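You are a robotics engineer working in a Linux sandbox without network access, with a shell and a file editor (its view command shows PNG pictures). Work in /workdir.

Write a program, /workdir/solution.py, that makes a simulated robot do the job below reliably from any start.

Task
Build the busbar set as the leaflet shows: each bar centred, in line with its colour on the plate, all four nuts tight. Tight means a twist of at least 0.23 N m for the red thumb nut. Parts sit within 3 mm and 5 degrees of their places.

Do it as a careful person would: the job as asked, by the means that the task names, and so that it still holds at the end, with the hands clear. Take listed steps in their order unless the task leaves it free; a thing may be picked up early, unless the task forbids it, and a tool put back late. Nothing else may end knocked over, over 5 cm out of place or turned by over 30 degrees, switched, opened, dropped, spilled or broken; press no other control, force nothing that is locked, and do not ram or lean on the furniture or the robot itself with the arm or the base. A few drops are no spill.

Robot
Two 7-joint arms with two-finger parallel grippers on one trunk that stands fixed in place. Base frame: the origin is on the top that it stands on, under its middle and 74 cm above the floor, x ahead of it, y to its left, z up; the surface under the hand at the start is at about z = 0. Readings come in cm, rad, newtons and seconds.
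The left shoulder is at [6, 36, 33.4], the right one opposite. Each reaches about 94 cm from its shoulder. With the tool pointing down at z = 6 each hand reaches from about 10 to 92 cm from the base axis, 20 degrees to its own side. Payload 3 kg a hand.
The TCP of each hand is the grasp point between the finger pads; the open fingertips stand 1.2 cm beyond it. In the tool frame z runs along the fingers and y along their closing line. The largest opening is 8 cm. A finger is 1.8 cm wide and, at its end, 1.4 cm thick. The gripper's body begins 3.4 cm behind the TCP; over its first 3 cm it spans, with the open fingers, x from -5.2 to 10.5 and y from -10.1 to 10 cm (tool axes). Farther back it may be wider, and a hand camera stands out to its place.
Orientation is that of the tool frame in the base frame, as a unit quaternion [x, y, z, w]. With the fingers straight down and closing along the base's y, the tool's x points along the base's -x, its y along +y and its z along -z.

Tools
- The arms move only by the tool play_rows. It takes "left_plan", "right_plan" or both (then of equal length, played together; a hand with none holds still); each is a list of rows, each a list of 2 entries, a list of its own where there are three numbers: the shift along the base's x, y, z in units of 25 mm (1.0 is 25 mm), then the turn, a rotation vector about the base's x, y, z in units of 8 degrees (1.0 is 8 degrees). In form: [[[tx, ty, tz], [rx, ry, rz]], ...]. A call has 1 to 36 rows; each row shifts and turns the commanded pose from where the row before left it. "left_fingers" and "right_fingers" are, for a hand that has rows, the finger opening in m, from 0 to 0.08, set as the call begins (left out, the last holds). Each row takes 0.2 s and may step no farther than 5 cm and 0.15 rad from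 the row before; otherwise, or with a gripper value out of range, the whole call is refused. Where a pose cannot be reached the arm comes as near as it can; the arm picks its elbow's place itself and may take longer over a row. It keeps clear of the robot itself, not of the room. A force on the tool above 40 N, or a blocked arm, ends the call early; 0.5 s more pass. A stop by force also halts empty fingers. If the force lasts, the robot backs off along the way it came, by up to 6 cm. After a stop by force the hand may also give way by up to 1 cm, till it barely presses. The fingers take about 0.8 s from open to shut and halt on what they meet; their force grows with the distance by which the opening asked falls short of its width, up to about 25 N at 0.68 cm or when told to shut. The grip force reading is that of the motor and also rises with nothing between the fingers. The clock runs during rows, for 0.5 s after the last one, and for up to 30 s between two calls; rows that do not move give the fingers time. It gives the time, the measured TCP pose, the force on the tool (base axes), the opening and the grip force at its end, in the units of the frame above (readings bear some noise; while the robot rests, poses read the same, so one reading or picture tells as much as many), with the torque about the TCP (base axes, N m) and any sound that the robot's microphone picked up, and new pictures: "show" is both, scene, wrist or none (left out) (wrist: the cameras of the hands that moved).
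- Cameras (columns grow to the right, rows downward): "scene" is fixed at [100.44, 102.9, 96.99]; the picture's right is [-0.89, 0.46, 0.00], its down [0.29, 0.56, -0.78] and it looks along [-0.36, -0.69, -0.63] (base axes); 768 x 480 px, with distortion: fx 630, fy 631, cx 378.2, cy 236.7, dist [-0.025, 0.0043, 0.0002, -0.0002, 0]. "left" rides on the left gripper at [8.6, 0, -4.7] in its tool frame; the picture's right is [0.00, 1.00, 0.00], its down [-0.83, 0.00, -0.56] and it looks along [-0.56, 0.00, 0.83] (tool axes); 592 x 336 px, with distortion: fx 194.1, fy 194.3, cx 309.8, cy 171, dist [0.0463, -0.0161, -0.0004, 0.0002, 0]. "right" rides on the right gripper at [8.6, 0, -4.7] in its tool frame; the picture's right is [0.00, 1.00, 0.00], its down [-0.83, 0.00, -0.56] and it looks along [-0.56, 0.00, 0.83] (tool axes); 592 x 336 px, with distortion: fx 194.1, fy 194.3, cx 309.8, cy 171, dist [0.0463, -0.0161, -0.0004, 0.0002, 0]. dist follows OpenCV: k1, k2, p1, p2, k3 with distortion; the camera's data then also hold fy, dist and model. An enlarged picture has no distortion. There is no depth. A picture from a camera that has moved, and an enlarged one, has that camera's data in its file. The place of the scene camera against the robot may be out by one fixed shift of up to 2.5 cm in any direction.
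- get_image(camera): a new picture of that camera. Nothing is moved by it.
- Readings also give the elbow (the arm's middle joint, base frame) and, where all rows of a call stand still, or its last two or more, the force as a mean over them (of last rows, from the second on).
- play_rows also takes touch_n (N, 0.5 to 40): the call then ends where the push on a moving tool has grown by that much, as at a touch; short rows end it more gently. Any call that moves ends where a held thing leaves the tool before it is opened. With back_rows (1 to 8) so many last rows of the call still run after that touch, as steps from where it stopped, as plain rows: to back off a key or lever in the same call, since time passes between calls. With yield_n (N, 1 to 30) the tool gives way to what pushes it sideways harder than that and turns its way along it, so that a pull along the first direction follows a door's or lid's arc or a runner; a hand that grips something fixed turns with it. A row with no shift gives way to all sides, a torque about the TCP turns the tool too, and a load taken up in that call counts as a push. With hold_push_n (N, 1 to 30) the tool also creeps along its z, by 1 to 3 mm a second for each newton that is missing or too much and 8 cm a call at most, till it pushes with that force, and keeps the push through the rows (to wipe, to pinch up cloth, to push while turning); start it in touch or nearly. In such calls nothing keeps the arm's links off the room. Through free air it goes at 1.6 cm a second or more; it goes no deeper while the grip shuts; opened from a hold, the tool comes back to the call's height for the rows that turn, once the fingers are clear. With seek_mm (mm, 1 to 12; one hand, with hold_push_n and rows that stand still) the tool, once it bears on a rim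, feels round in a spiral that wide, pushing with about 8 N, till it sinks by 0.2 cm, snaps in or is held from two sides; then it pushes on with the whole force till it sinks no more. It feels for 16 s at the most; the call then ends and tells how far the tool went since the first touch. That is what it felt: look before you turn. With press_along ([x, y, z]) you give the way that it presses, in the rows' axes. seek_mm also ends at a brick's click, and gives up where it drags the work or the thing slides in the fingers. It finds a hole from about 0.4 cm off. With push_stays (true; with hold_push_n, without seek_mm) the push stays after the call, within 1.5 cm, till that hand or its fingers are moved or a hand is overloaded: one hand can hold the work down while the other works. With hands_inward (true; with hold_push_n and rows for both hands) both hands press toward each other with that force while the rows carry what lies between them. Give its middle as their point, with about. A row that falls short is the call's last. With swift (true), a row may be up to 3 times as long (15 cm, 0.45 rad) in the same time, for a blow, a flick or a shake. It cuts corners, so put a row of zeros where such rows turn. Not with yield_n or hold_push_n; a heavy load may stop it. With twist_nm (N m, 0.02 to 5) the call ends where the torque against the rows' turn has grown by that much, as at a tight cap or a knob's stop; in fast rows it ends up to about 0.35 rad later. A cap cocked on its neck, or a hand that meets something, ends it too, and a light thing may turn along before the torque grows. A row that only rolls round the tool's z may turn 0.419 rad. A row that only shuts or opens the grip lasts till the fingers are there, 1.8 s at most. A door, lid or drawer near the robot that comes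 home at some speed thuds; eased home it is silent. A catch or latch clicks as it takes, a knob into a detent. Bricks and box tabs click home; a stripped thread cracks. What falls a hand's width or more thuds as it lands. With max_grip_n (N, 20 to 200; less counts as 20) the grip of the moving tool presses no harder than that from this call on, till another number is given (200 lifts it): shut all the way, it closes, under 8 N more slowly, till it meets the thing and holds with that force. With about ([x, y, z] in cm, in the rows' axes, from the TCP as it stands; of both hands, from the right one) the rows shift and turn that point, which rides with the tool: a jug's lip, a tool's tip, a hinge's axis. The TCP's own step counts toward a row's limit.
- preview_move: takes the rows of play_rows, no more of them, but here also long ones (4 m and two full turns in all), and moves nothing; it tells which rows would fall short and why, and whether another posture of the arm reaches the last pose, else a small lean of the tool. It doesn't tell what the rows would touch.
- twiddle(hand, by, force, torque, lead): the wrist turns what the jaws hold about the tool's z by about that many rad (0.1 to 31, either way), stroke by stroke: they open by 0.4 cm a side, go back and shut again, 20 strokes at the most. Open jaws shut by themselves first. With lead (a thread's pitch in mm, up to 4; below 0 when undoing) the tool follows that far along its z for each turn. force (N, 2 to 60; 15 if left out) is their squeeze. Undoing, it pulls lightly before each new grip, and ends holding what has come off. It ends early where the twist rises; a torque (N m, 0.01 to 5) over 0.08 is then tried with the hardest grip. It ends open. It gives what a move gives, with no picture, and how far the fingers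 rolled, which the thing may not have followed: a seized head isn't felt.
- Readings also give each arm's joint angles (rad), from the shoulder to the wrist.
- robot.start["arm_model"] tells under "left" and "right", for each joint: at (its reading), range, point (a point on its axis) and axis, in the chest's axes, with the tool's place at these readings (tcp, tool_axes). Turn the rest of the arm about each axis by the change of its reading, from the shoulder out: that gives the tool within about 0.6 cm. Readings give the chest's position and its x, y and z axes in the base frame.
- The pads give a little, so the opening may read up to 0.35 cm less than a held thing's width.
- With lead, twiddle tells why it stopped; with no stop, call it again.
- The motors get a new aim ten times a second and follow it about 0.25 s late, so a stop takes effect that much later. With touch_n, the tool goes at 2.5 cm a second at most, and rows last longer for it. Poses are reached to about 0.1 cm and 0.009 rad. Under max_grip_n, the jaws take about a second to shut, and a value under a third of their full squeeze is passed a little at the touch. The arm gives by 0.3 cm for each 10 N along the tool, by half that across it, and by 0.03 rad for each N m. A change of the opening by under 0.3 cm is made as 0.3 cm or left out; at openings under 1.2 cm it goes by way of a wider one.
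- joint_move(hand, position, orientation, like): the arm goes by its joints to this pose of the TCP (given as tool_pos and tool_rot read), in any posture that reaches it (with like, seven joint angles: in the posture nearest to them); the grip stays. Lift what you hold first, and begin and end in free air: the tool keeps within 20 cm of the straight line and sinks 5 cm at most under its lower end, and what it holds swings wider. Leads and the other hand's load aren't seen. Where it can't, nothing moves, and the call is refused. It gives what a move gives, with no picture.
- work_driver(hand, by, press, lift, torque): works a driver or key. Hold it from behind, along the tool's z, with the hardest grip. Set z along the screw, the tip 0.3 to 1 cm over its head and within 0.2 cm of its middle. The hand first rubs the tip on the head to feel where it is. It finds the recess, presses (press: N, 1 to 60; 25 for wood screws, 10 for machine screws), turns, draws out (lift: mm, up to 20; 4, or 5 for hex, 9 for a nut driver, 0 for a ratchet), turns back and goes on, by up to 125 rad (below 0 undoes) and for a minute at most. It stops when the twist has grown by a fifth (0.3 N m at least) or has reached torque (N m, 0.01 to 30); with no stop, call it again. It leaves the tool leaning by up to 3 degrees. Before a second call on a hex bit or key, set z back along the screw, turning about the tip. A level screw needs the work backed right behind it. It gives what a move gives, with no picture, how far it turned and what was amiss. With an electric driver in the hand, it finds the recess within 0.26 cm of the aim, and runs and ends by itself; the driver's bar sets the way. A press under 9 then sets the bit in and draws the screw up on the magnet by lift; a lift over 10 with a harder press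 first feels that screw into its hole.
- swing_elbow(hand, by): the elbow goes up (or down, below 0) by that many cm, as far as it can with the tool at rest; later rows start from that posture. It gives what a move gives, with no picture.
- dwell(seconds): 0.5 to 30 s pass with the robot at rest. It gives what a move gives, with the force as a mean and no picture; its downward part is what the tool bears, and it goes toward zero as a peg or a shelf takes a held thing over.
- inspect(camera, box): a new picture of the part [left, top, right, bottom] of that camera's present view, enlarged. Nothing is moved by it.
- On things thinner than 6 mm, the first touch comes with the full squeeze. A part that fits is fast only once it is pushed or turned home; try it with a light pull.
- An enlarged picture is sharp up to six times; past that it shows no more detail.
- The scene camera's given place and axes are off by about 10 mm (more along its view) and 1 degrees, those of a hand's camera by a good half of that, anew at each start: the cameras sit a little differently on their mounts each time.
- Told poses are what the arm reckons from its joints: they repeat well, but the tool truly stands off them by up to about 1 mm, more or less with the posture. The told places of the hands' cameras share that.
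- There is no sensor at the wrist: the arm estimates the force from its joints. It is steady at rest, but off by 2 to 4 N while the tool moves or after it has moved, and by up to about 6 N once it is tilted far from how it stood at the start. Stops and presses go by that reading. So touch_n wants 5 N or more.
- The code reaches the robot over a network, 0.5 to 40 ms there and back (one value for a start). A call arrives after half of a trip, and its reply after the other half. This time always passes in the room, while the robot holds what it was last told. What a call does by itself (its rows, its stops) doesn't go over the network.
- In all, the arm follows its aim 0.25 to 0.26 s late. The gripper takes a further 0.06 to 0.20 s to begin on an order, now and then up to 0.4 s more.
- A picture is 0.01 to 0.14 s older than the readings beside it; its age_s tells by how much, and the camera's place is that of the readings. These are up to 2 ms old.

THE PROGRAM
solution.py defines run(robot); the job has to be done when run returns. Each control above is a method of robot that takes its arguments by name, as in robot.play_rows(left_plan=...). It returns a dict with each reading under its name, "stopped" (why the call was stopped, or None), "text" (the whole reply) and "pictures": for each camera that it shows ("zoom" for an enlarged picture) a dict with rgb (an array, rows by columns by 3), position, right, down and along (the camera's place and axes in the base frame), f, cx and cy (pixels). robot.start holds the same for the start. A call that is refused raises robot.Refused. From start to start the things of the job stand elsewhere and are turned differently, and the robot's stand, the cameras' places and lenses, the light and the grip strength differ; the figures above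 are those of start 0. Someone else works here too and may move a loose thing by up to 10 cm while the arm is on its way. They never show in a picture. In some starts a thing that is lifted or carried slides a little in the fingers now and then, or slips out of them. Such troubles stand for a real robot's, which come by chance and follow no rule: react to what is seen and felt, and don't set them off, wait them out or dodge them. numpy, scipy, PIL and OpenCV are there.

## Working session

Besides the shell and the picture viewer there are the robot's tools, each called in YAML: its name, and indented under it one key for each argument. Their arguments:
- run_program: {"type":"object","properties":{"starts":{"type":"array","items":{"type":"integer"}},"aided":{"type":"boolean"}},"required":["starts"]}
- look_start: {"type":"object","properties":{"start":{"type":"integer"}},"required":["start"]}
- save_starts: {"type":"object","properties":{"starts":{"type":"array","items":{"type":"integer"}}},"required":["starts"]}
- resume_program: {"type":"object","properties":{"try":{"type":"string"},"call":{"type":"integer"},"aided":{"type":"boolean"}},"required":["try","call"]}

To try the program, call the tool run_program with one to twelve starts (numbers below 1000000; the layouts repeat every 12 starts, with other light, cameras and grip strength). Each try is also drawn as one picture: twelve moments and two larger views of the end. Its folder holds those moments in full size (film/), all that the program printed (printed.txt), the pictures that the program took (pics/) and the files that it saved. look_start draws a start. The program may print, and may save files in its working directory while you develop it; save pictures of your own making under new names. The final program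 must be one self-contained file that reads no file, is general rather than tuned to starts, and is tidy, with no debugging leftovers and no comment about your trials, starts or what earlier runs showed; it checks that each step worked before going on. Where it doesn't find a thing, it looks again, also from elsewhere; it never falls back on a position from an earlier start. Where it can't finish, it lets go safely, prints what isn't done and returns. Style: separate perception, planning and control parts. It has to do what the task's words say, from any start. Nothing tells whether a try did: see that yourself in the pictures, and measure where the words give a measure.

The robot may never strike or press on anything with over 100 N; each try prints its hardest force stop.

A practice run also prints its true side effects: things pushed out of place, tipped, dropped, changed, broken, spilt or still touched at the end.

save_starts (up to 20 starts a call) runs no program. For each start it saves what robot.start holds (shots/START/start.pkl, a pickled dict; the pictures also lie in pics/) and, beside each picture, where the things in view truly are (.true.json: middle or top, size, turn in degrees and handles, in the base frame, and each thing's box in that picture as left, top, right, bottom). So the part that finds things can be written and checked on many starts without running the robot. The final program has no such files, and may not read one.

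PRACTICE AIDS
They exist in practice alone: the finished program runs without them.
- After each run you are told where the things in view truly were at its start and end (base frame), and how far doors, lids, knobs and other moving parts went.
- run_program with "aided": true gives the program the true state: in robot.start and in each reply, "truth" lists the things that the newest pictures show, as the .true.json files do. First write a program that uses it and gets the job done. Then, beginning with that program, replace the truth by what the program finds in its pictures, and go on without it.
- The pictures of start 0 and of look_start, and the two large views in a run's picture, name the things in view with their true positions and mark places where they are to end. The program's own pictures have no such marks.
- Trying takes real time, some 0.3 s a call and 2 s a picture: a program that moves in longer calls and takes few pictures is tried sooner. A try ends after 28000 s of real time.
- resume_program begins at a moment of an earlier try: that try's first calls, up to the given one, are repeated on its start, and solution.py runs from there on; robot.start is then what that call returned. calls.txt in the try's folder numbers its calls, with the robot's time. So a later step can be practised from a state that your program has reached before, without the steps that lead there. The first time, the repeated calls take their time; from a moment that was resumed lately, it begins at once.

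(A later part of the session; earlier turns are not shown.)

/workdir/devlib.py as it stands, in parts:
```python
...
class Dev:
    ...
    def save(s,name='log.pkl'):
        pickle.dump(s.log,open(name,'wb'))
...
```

View /workdir/runs/054_start72/film.png

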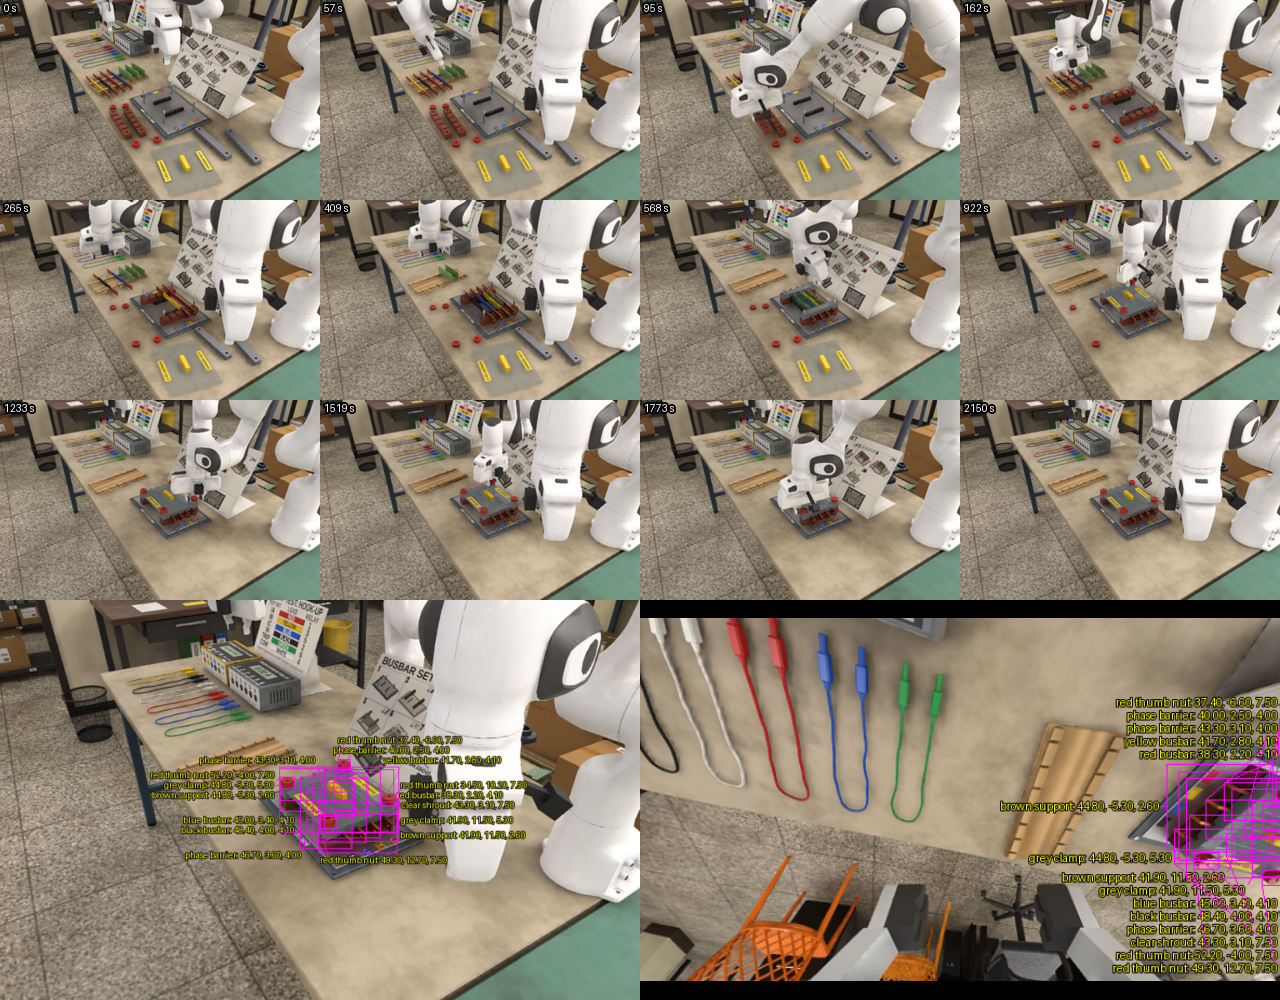

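```bash
cd /workdir && cat tmp/fin.py; ls runs/054_start73 runs/054_start73/film; for d in runs/053_* runs/054_*; do echo "== $d"; grep -v "mm from its place" $d/printed.txt; done
```

```text
"""final errors from truth in aided logs (jig frame from the nuts)"""
import sys,re,glob,numpy as np
def report(name,T):
    nuts=np.array([c for n,c,y in T if 'nut' in n]); mid=nuts[:,:2].mean(0)
    d=nuts[:,:2]-mid; ref=np.sign(d)*(7.5,8.5)
    a=np.arctan2((ref[:,0]*d[:,1]-ref[:,1]*d[:,0]).sum(),(ref*d).sum()); R=np.array([[np.cos(a),np.sin(a)],[-np.sin(a),np.cos(a)]])
    out=[]; worst=0
    for n,c,y in T:
        u=R@(np.array(c[:2])-mid)
        g={'support':(0,8.5*np.sign(u[1]),2.6),'clamp':(0,8.5*np.sign(u[1]),5.3),'barrier':(3.4*round(u[0]/3.4),0,4.05),'shroud':(0,0,7.5),'nut':(7.5*np.sign(u[0]),8.5*np.sign(u[1]),7.5)}.get(n.split()[-1]) or ((['red','yellow','blue','black'].index(n.split()[0])-1.5)*3.4,0,4.1)
        e=10*np.linalg.norm(np.r_[u,c[2]]-g); t=0 if 'nut' in n else abs((y-np.degrees(a))%180-90)
        out.append((e,t,n))
    e=max(out); print(name,len(T),f'worst {e[0]:.1f} mm ({e[2]}), turn {max(o[1] for o in out):.1f}', [f'{n} {x:.1f}' for x,t,n in out if x>1.9])
if __name__=='__main__':
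    for line in sys.stdin:
        if ':' not in line: continue
        name,rest=line.split(':',1)
        report(name,[(m[0].strip(),[float(x) for x in m[1].split(',')],float(m[2])) for m in re.findall(r'([a-z ]+) middle \[([^]]+)\], turned ([-\d.]+)',rest)])
runs/054_start73:
calls.txt
film
film.png
pics
printed.txt
solution.py

runs/054_start73/film:
00_0s.png
01_55s.png
02_94s.png
03_170s.png
04_272s.png
05_419s.png
06_673s.png
07_1165s.png
08_1430s.png
09_1758s.png
10_2052s.png
11_2456s.png
== runs/053_start62
barrier 1: the barrier has slipped out of the fingers
nut 1: bears 0.43 N m
nut 2: bears 0.55 N m
nut 3: bears 0.56 N m
nut 4: bears 0.55 N m
The busbar set is built.
== runs/053_start63
nut 1: bears 0.38 N m
nut 2: bears 0.38 N m
nut 3: bears 0.43 N m
nut 4: bears 0.38 N m
The busbar set is built.
== runs/053_start64
nut 1: bears 0.33 N m
nut 2: bears 0.33 N m
nut 3: bears 0.40 N m
nut 4: bears 0.32 N m
The busbar set is built.
== runs/053_start65
nut 1: bears 0.35 N m
nut 2: bears 0.34 N m
nut 3: bears 0.43 N m
nut 4: bears 0.33 N m
The busbar set is built.
== runs/053_start70
right support: the right support is not in its place
nut 1: bears 0.56 N m
nut 2: bears 0.56 N m
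nut 3: bears 0.61 N m
nut 4: bears 0.58 N m
The busbar set is built.
== runs/053_start71
right support: the support has slipped out of the fingers
nut 1: bears 0.39 N m
nut 2: bears 0.47 N m
nut 3: bears 0.41 N m
nut 4: bears 0.44 N m
The busbar set is built.
== runs/054_start66
nut 1: bears 0.50 N m
nut 2: bears 0.56 N m
nut 3: bears 0.57 N m
nut 4: bears 0.56 N m
The busbar set is built.
== runs/054_start67
right support: the support has slipped out of the fingers
nut 1: bears 0.43 N m
nut 2: bears 0.41 N m
nut 3: bears 0.43 N m
nut 4: bears 0.46 N m
The busbar set is built.
== runs/054_start68
nut 1: bears 0.44 N m
nut 2: bears 0.44 N m
nut 3: bears 0.45 N m
nut 4: bears 0.42 N m
The busbar set is built.
== runs/054_start69
nut 1: bears 0.49 N m
nut 2: bears 0.56 N m
nut 3: bears 0.58 N m
nut 4: bears 0.55 N m
The busbar set is built.
== runs/054_start72
blue bar: the blue bar has slipped out of the fingers
barrier 2: the barrier has slipped out of the fingers
nut 3: the nut has slipped out of the fingers
nut 1: bears 0.46 N m
nut 2: bears 0.42 N m
nut 3: bears 0.44 N m
nut 4: bears 0.35 N m
The busbar set is built.
== runs/054_start73
nut 1: bears 0.34 N m
nut 2: bears 0.37 N m
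nut 3: bears 0.37 N m
nut 4: bears 0.31 N m
The busbar set is built.
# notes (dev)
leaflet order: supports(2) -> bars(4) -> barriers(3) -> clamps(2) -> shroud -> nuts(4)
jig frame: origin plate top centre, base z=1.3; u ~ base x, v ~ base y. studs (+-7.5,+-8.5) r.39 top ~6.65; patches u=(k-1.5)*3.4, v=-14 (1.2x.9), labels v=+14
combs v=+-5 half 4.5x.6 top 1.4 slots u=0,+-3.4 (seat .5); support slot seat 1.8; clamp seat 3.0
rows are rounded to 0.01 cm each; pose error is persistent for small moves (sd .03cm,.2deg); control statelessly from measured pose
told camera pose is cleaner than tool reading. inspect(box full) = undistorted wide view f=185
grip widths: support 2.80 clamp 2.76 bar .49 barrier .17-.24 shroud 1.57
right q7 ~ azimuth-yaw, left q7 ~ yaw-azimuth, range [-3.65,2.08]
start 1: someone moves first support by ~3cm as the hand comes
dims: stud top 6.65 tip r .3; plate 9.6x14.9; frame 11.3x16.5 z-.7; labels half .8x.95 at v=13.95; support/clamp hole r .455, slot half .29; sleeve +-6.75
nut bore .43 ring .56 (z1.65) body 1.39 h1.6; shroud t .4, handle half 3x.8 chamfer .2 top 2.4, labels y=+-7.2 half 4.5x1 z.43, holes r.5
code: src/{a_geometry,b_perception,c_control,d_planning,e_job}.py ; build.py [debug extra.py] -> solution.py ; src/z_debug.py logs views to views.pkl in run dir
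leaflet: leans 29.5 deg, ~41.5 wide, foot >=4.8 from rear studs (hand clears at nut height by ~1); clamps near it in layouts 4,6,8 -> grip at x=-5.3. tmp/leaf.pkl has per-layout plane; tmp/vw.py RUN n n.. draws views to tmp/m.png
```

```bash
cd /workdir && python3 tmp/fin.py <<'EOF'
66: brown support middle [45.7, 7.1, 2.6], turned -91.0 degrees; grey clamp middle [45.7, -9.9, 5.3], turned -90.0 degrees; brown support middle [45.7, -9.9, 2.6], turned 90.0 degrees; grey clamp middle [45.7, 7.1, 5.3], turned -90.0 degrees; red busbar middle [40.6, -1.4, 4.1], turned 90.0 degrees; yellow busbar middle [44.0, -1.4, 4.1], turned 90.0 degrees; blue busbar middle [47.4, -1.4, 4.1], turned 90.0 degrees; black busbar middle [50.8, -1.4, 4.1], turned 90.0 degrees; phase barrier middle [42.3, -1.4, 4.0], turned 90.0 degrees; phase barrier middle [45.7, -1.5, 4.0], turned -90.0 degrees; phase barrier middle [49.1, -1.4, 4.0], turned -90.0 degrees; clear shroud middle [45.7, -1.4, 7.5], turned 90.0 degrees; red thumb nut middle [53.2, -9.9, 7.5], turned -28.0 degrees; red thumb nut middle [38.2, -9.9, 7.5], turned 98.0 degrees; red thumb nut middle [38.2, 7.1, 7.5], turned 29.0 degrees; red thumb nut middle [53.2, 7.1, 7.5], turned 82.0 degrees
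67: brown support middle [45.1, -14.6, 2.6], turned -96.0 degrees; grey clamp middle [46.8, 2.4, 5.3], turned -95.0 degrees; brown support middle [46.8, 2.3, 2.6], turned -95.0 degrees; grey clamp middle [45.1, -14.6, 5.3], turned 85.0 degrees; red busbar middle [40.9, -5.7, 4.1], turned 84.0 degrees; yellow busbar middle [44.2, -6.0, 4.1], turned 84.0 degrees; blue busbar middle [47.6, -6.2, 4.1], turned 84.0 degrees; black busbar middle [51.0, -6.6, 4.1], turned 84.0 degrees; phase barrier middle [42.6, -5.9, 4.0], turned 84.0 degrees; phase barrier middle [46.0, -6.2, 4.0], turned -96.0 degrees; phase barrier middle [49.4, -6.6, 4.0], turned -95.0 degrees; clear shroud middle [46.0, -6.0, 7.5], turned 84.0 degrees; red thumb nut middle [52.6, -15.4, 7.4], turned -111.0 degrees; red thumb nut middle [37.7, -13.9, 7.5], turned 118.0 degrees; red thumb nut middle [39.4, 3.0, 7.5], turned -155.0 degrees; red thumb nut middle [54.3, 1.6, 7.4], turned -12.0 degrees
68: brown support middle [44.6, -14.3, 2.6], turned 85.0 degrees; grey clamp middle [46.0, 2.8, 5.3], turned -95.0 degrees; brown support middle [46.0, 2.7, 2.6], turned -95.0 degrees; grey clamp middle [44.6, -14.2, 5.3], turned -94.0 degrees; red busbar middle [40.2, -5.2, 4.1], turned 85.0 degrees; yellow busbar middle [43.6, -5.5, 4.1], turned 85.0 degrees; blue busbar middle [47.0, -5.8, 4.1], turned 85.0 degrees; black busbar middle [50.4, -6.2, 4.1], turned 85.0 degrees; phase barrier middle [41.9, -5.5, 4.0], turned 85.0 degrees; phase barrier middle [48.7, -6.0, 4.0], turned 85.0 degrees; phase barrier middle [45.4, -5.8, 4.0], turned 85.0 degrees; clear shroud middle [45.4, -5.6, 7.5], turned 85.0 degrees; red thumb nut middle [37.2, -13.6, 7.5], turned 153.0 degrees; red thumb nut middle [52.1, -14.8,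 7.5], turned -88.0 degrees; red thumb nut middle [38.6, 3.4, 7.5], turned 19.0 degrees; red thumb nut middle [53.5, 2.1, 7.4], turned 22.0 degrees
69: brown support middle [41.7, -16.4, 2.6], turned 84.0 degrees; grey clamp middle [43.6, 0.6, 5.3], turned -96.0 degrees; brown support middle [43.7, 0.6, 2.6], turned -96.0 degrees; grey clamp middle [41.7, -16.3, 5.3], turned 84.0 degrees; red busbar middle [37.6, -7.4, 4.1], turned 84.0 degrees; yellow busbar middle [41.0, -7.6, 4.1], turned 84.0 degrees; blue busbar middle [44.4, -8.1, 4.1], turned 84.0 degrees; black busbar middle [47.7, -8.4, 4.1], turned 84.0 degrees; phase barrier middle [42.8, -7.9, 4.0], turned -96.0 degrees; phase barrier middle [39.4, -7.5, 4.0], turned -96.0 degrees; phase barrier middle [46.1, -8.3, 4.0], turned -96.0 degrees; clear shroud middle [42.7, -7.8, 7.5], turned 84.0 degrees; red thumb nut middle [49.2, -17.2, 7.4], turned -130.0 degrees; red thumb nut middle [34.3, -15.5, 7.5], turned -176.0 degrees; red thumb nut middle [36.2, 1.4, 7.5], turned 154.0 degrees; red thumb nut middle [51.1, -0.3, 7.4], turned -27.0 degrees
72: brown support middle [44.8, -5.3, 2.6], turned 100.0 degrees; grey clamp middle [44.8, -5.3, 5.3], turned 100.0 degrees; brown support middle [41.9, 11.5, 2.6], turned -80.0 degrees; grey clamp middle [41.9, 11.5, 5.3], turned 100.0 degrees; red busbar middle [38.3, 2.2, 4.1], turned 100.0 degrees; yellow busbar middle [41.7, 2.8, 4.1], turned 100.0 degrees; blue busbar middle [45.0, 3.4, 4.1], turned 100.0 degrees; black busbar middle [48.4, 4.0, 4.1], turned 100.0 degrees; phase barrier middle [43.3, 3.1, 4.0], turned 100.0 degrees; phase barrier middle [46.7, 3.6, 4.0], turned 100.0 degrees; phase barrier middle [40.0, 2.5, 4.0], turned 100.0 degrees; clear shroud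 middle [43.3, 3.1, 7.5], turned 100.0 degrees; red thumb nut middle [52.2, -4.0, 7.5], turned 110.0 degrees; red thumb nut middle [37.4, -6.6, 7.5], turned 28.0 degrees; red thumb nut middle [34.5, 10.2, 7.5], turned 2.0 degrees; red thumb nut middle [49.3, 12.7, 7.5], turned -23.0 degrees
73: brown support middle [43.8, -15.8, 2.6], turned 86.0 degrees; grey clamp middle [45.1, 1.1, 5.3], turned -95.0 degrees; brown support middle [45.1, 1.1, 2.6], turned -94.0 degrees; grey clamp middle [43.7, -15.8, 5.3], turned 85.0 degrees; red busbar middle [39.4, -6.9, 4.1], turned 85.0 degrees; yellow busbar middle [42.7, -7.1, 4.1], turned 85.0 degrees; blue busbar middle [46.1, -7.4, 4.1], turned 86.0 degrees; black busbar middle [49.5, -7.7, 4.1], turned 85.0 degrees; phase barrier middle [47.9, -7.6, 4.0], turned 86.0 degrees; phase barrier middle [44.5, -7.4, 4.0], turned -94.0 degrees; phase barrier middle [41.1, -7.1, 4.0], turned -95.0 degrees; clear shroud middle [44.5, -7.3, 7.5], turned 85.0 degrees; red thumb nut middle [51.3, -16.4, 7.4], turned -55.0 degrees; red thumb nut middle [36.3, -15.3, 7.5], turned 160.0 degrees; red thumb nut middle [37.7, 1.7, 7.5], turned 172.0 degrees; red thumb nut middle [52.6, 0.5, 7.4], turned -23.0 degrees
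EOF
cmp solution.py runs/054_start73/solution.py && echo "solution.py is the version that ran"; grep -nE "open\(|truth|pickle|DEBUG|imwrite|np\.(load|save)" solution.py | head
```

```text
66 16 worst 1.1 mm (phase barrier), turn 1.0 []
67 16 worst 1.7 mm (clear shroud), turn 0.7 []
68 16 worst 1.3 mm (clear shroud), turn 0.8 []
69 16 worst 1.1 mm (phase barrier), turn 0.5 []
72 16 worst 0.7 mm (phase barrier), turn 0.2 []
73 16 worst 1.6 mm (yellow busbar), turn 0.5 []
solution.py is the version that ran
```

```bash
cd /workdir && python3 - <<'EOF'
import glob
from PIL import Image, ImageDraw
ds=sorted(glob.glob('runs/053_*')+glob.glob('runs/054_*'),key=lambda d:int(d.split('start')[1]))
W,H=480,360
M=Image.new('RGB',(4*W,3*H))
for i,d in enumerate(ds):
    f=sorted(glob.glob(d+'/film/*.png'))[-1]
    im=Image.open(f).convert('RGB'); w,h=im.size
    im=im.crop((int(.22*w),int(.08*h),int(.22*w)+int(.72*h*4/3),int(.8*h))).resize((W,H),Image.LANCZOS)
    ImageDraw.Draw(im).text((4,4),d.split('_')[1],fill='yellow')
    M.paste(im,((i%4)*W,(i//4)*H))
M.save('tmp/ends_053_054.png')
EOF
```

```text
(no output)
```

View /workdir/tmp/ends_053_054.png

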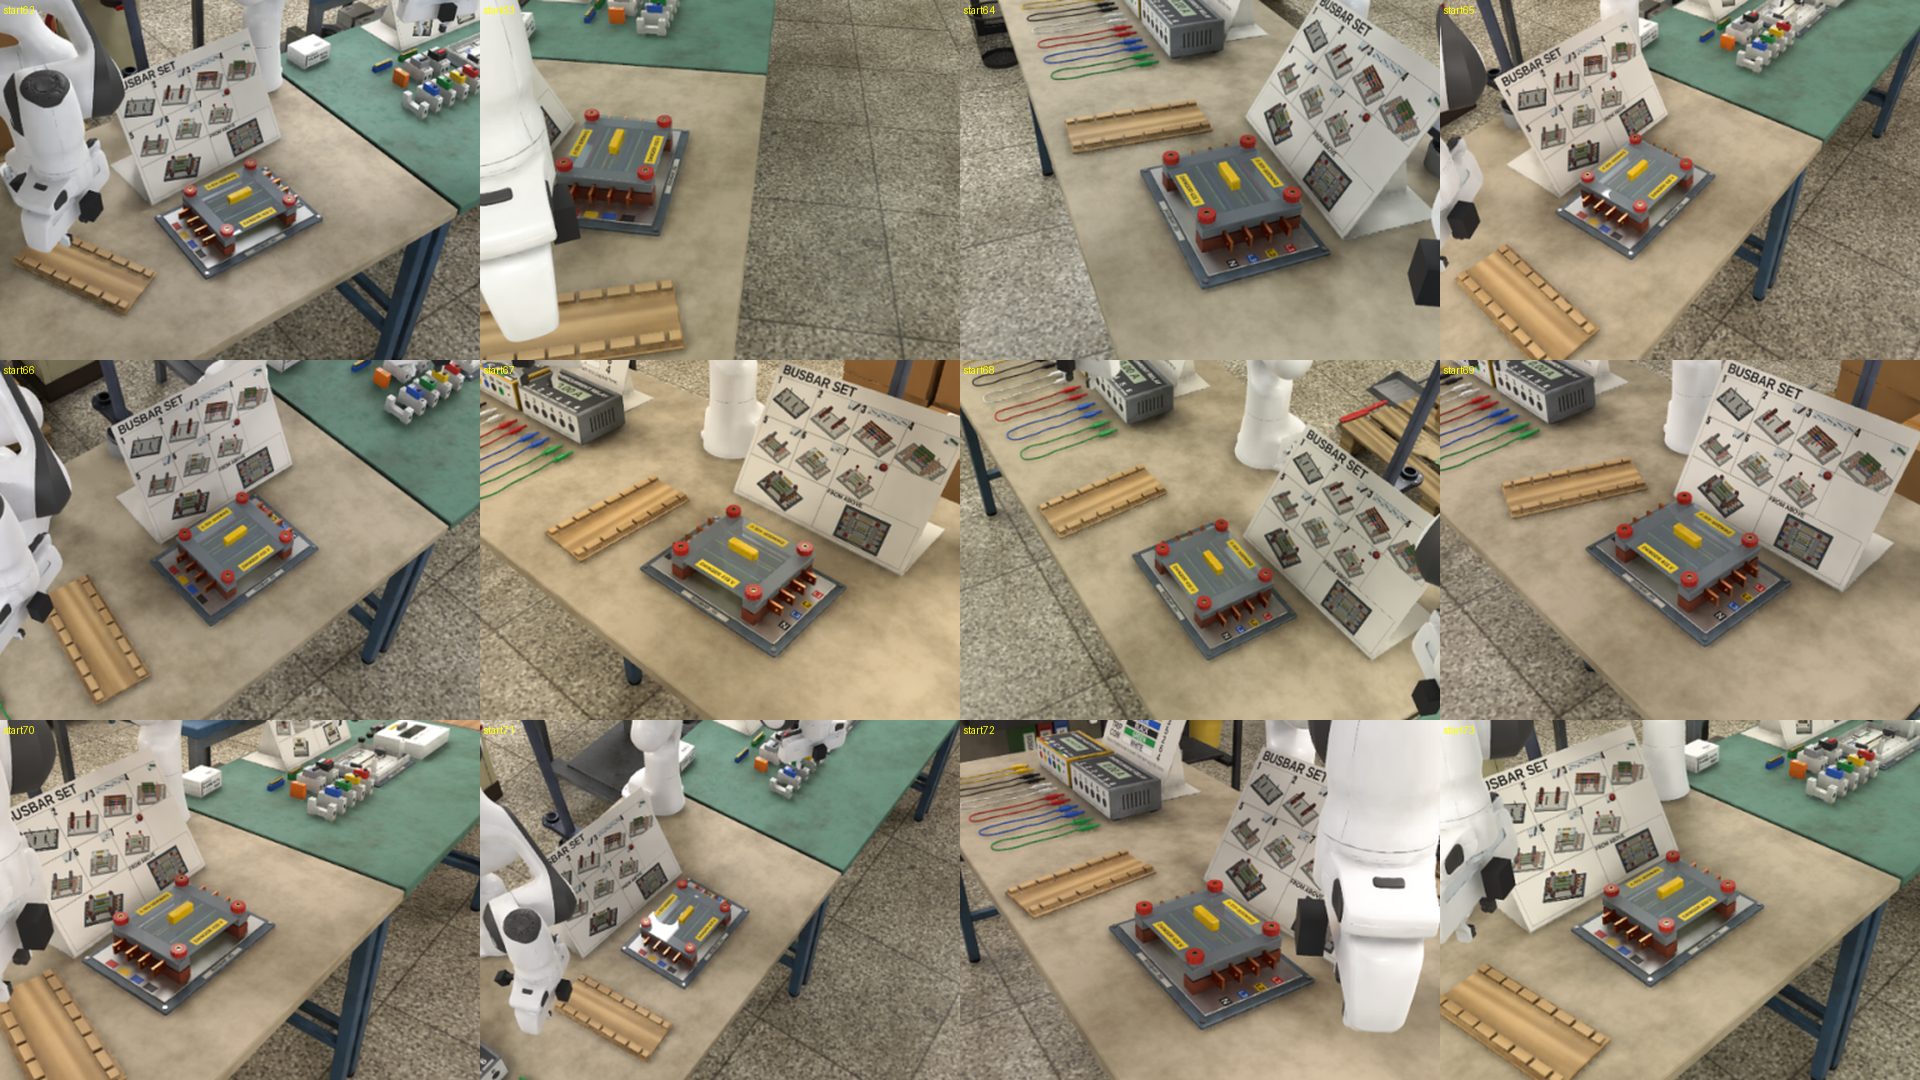

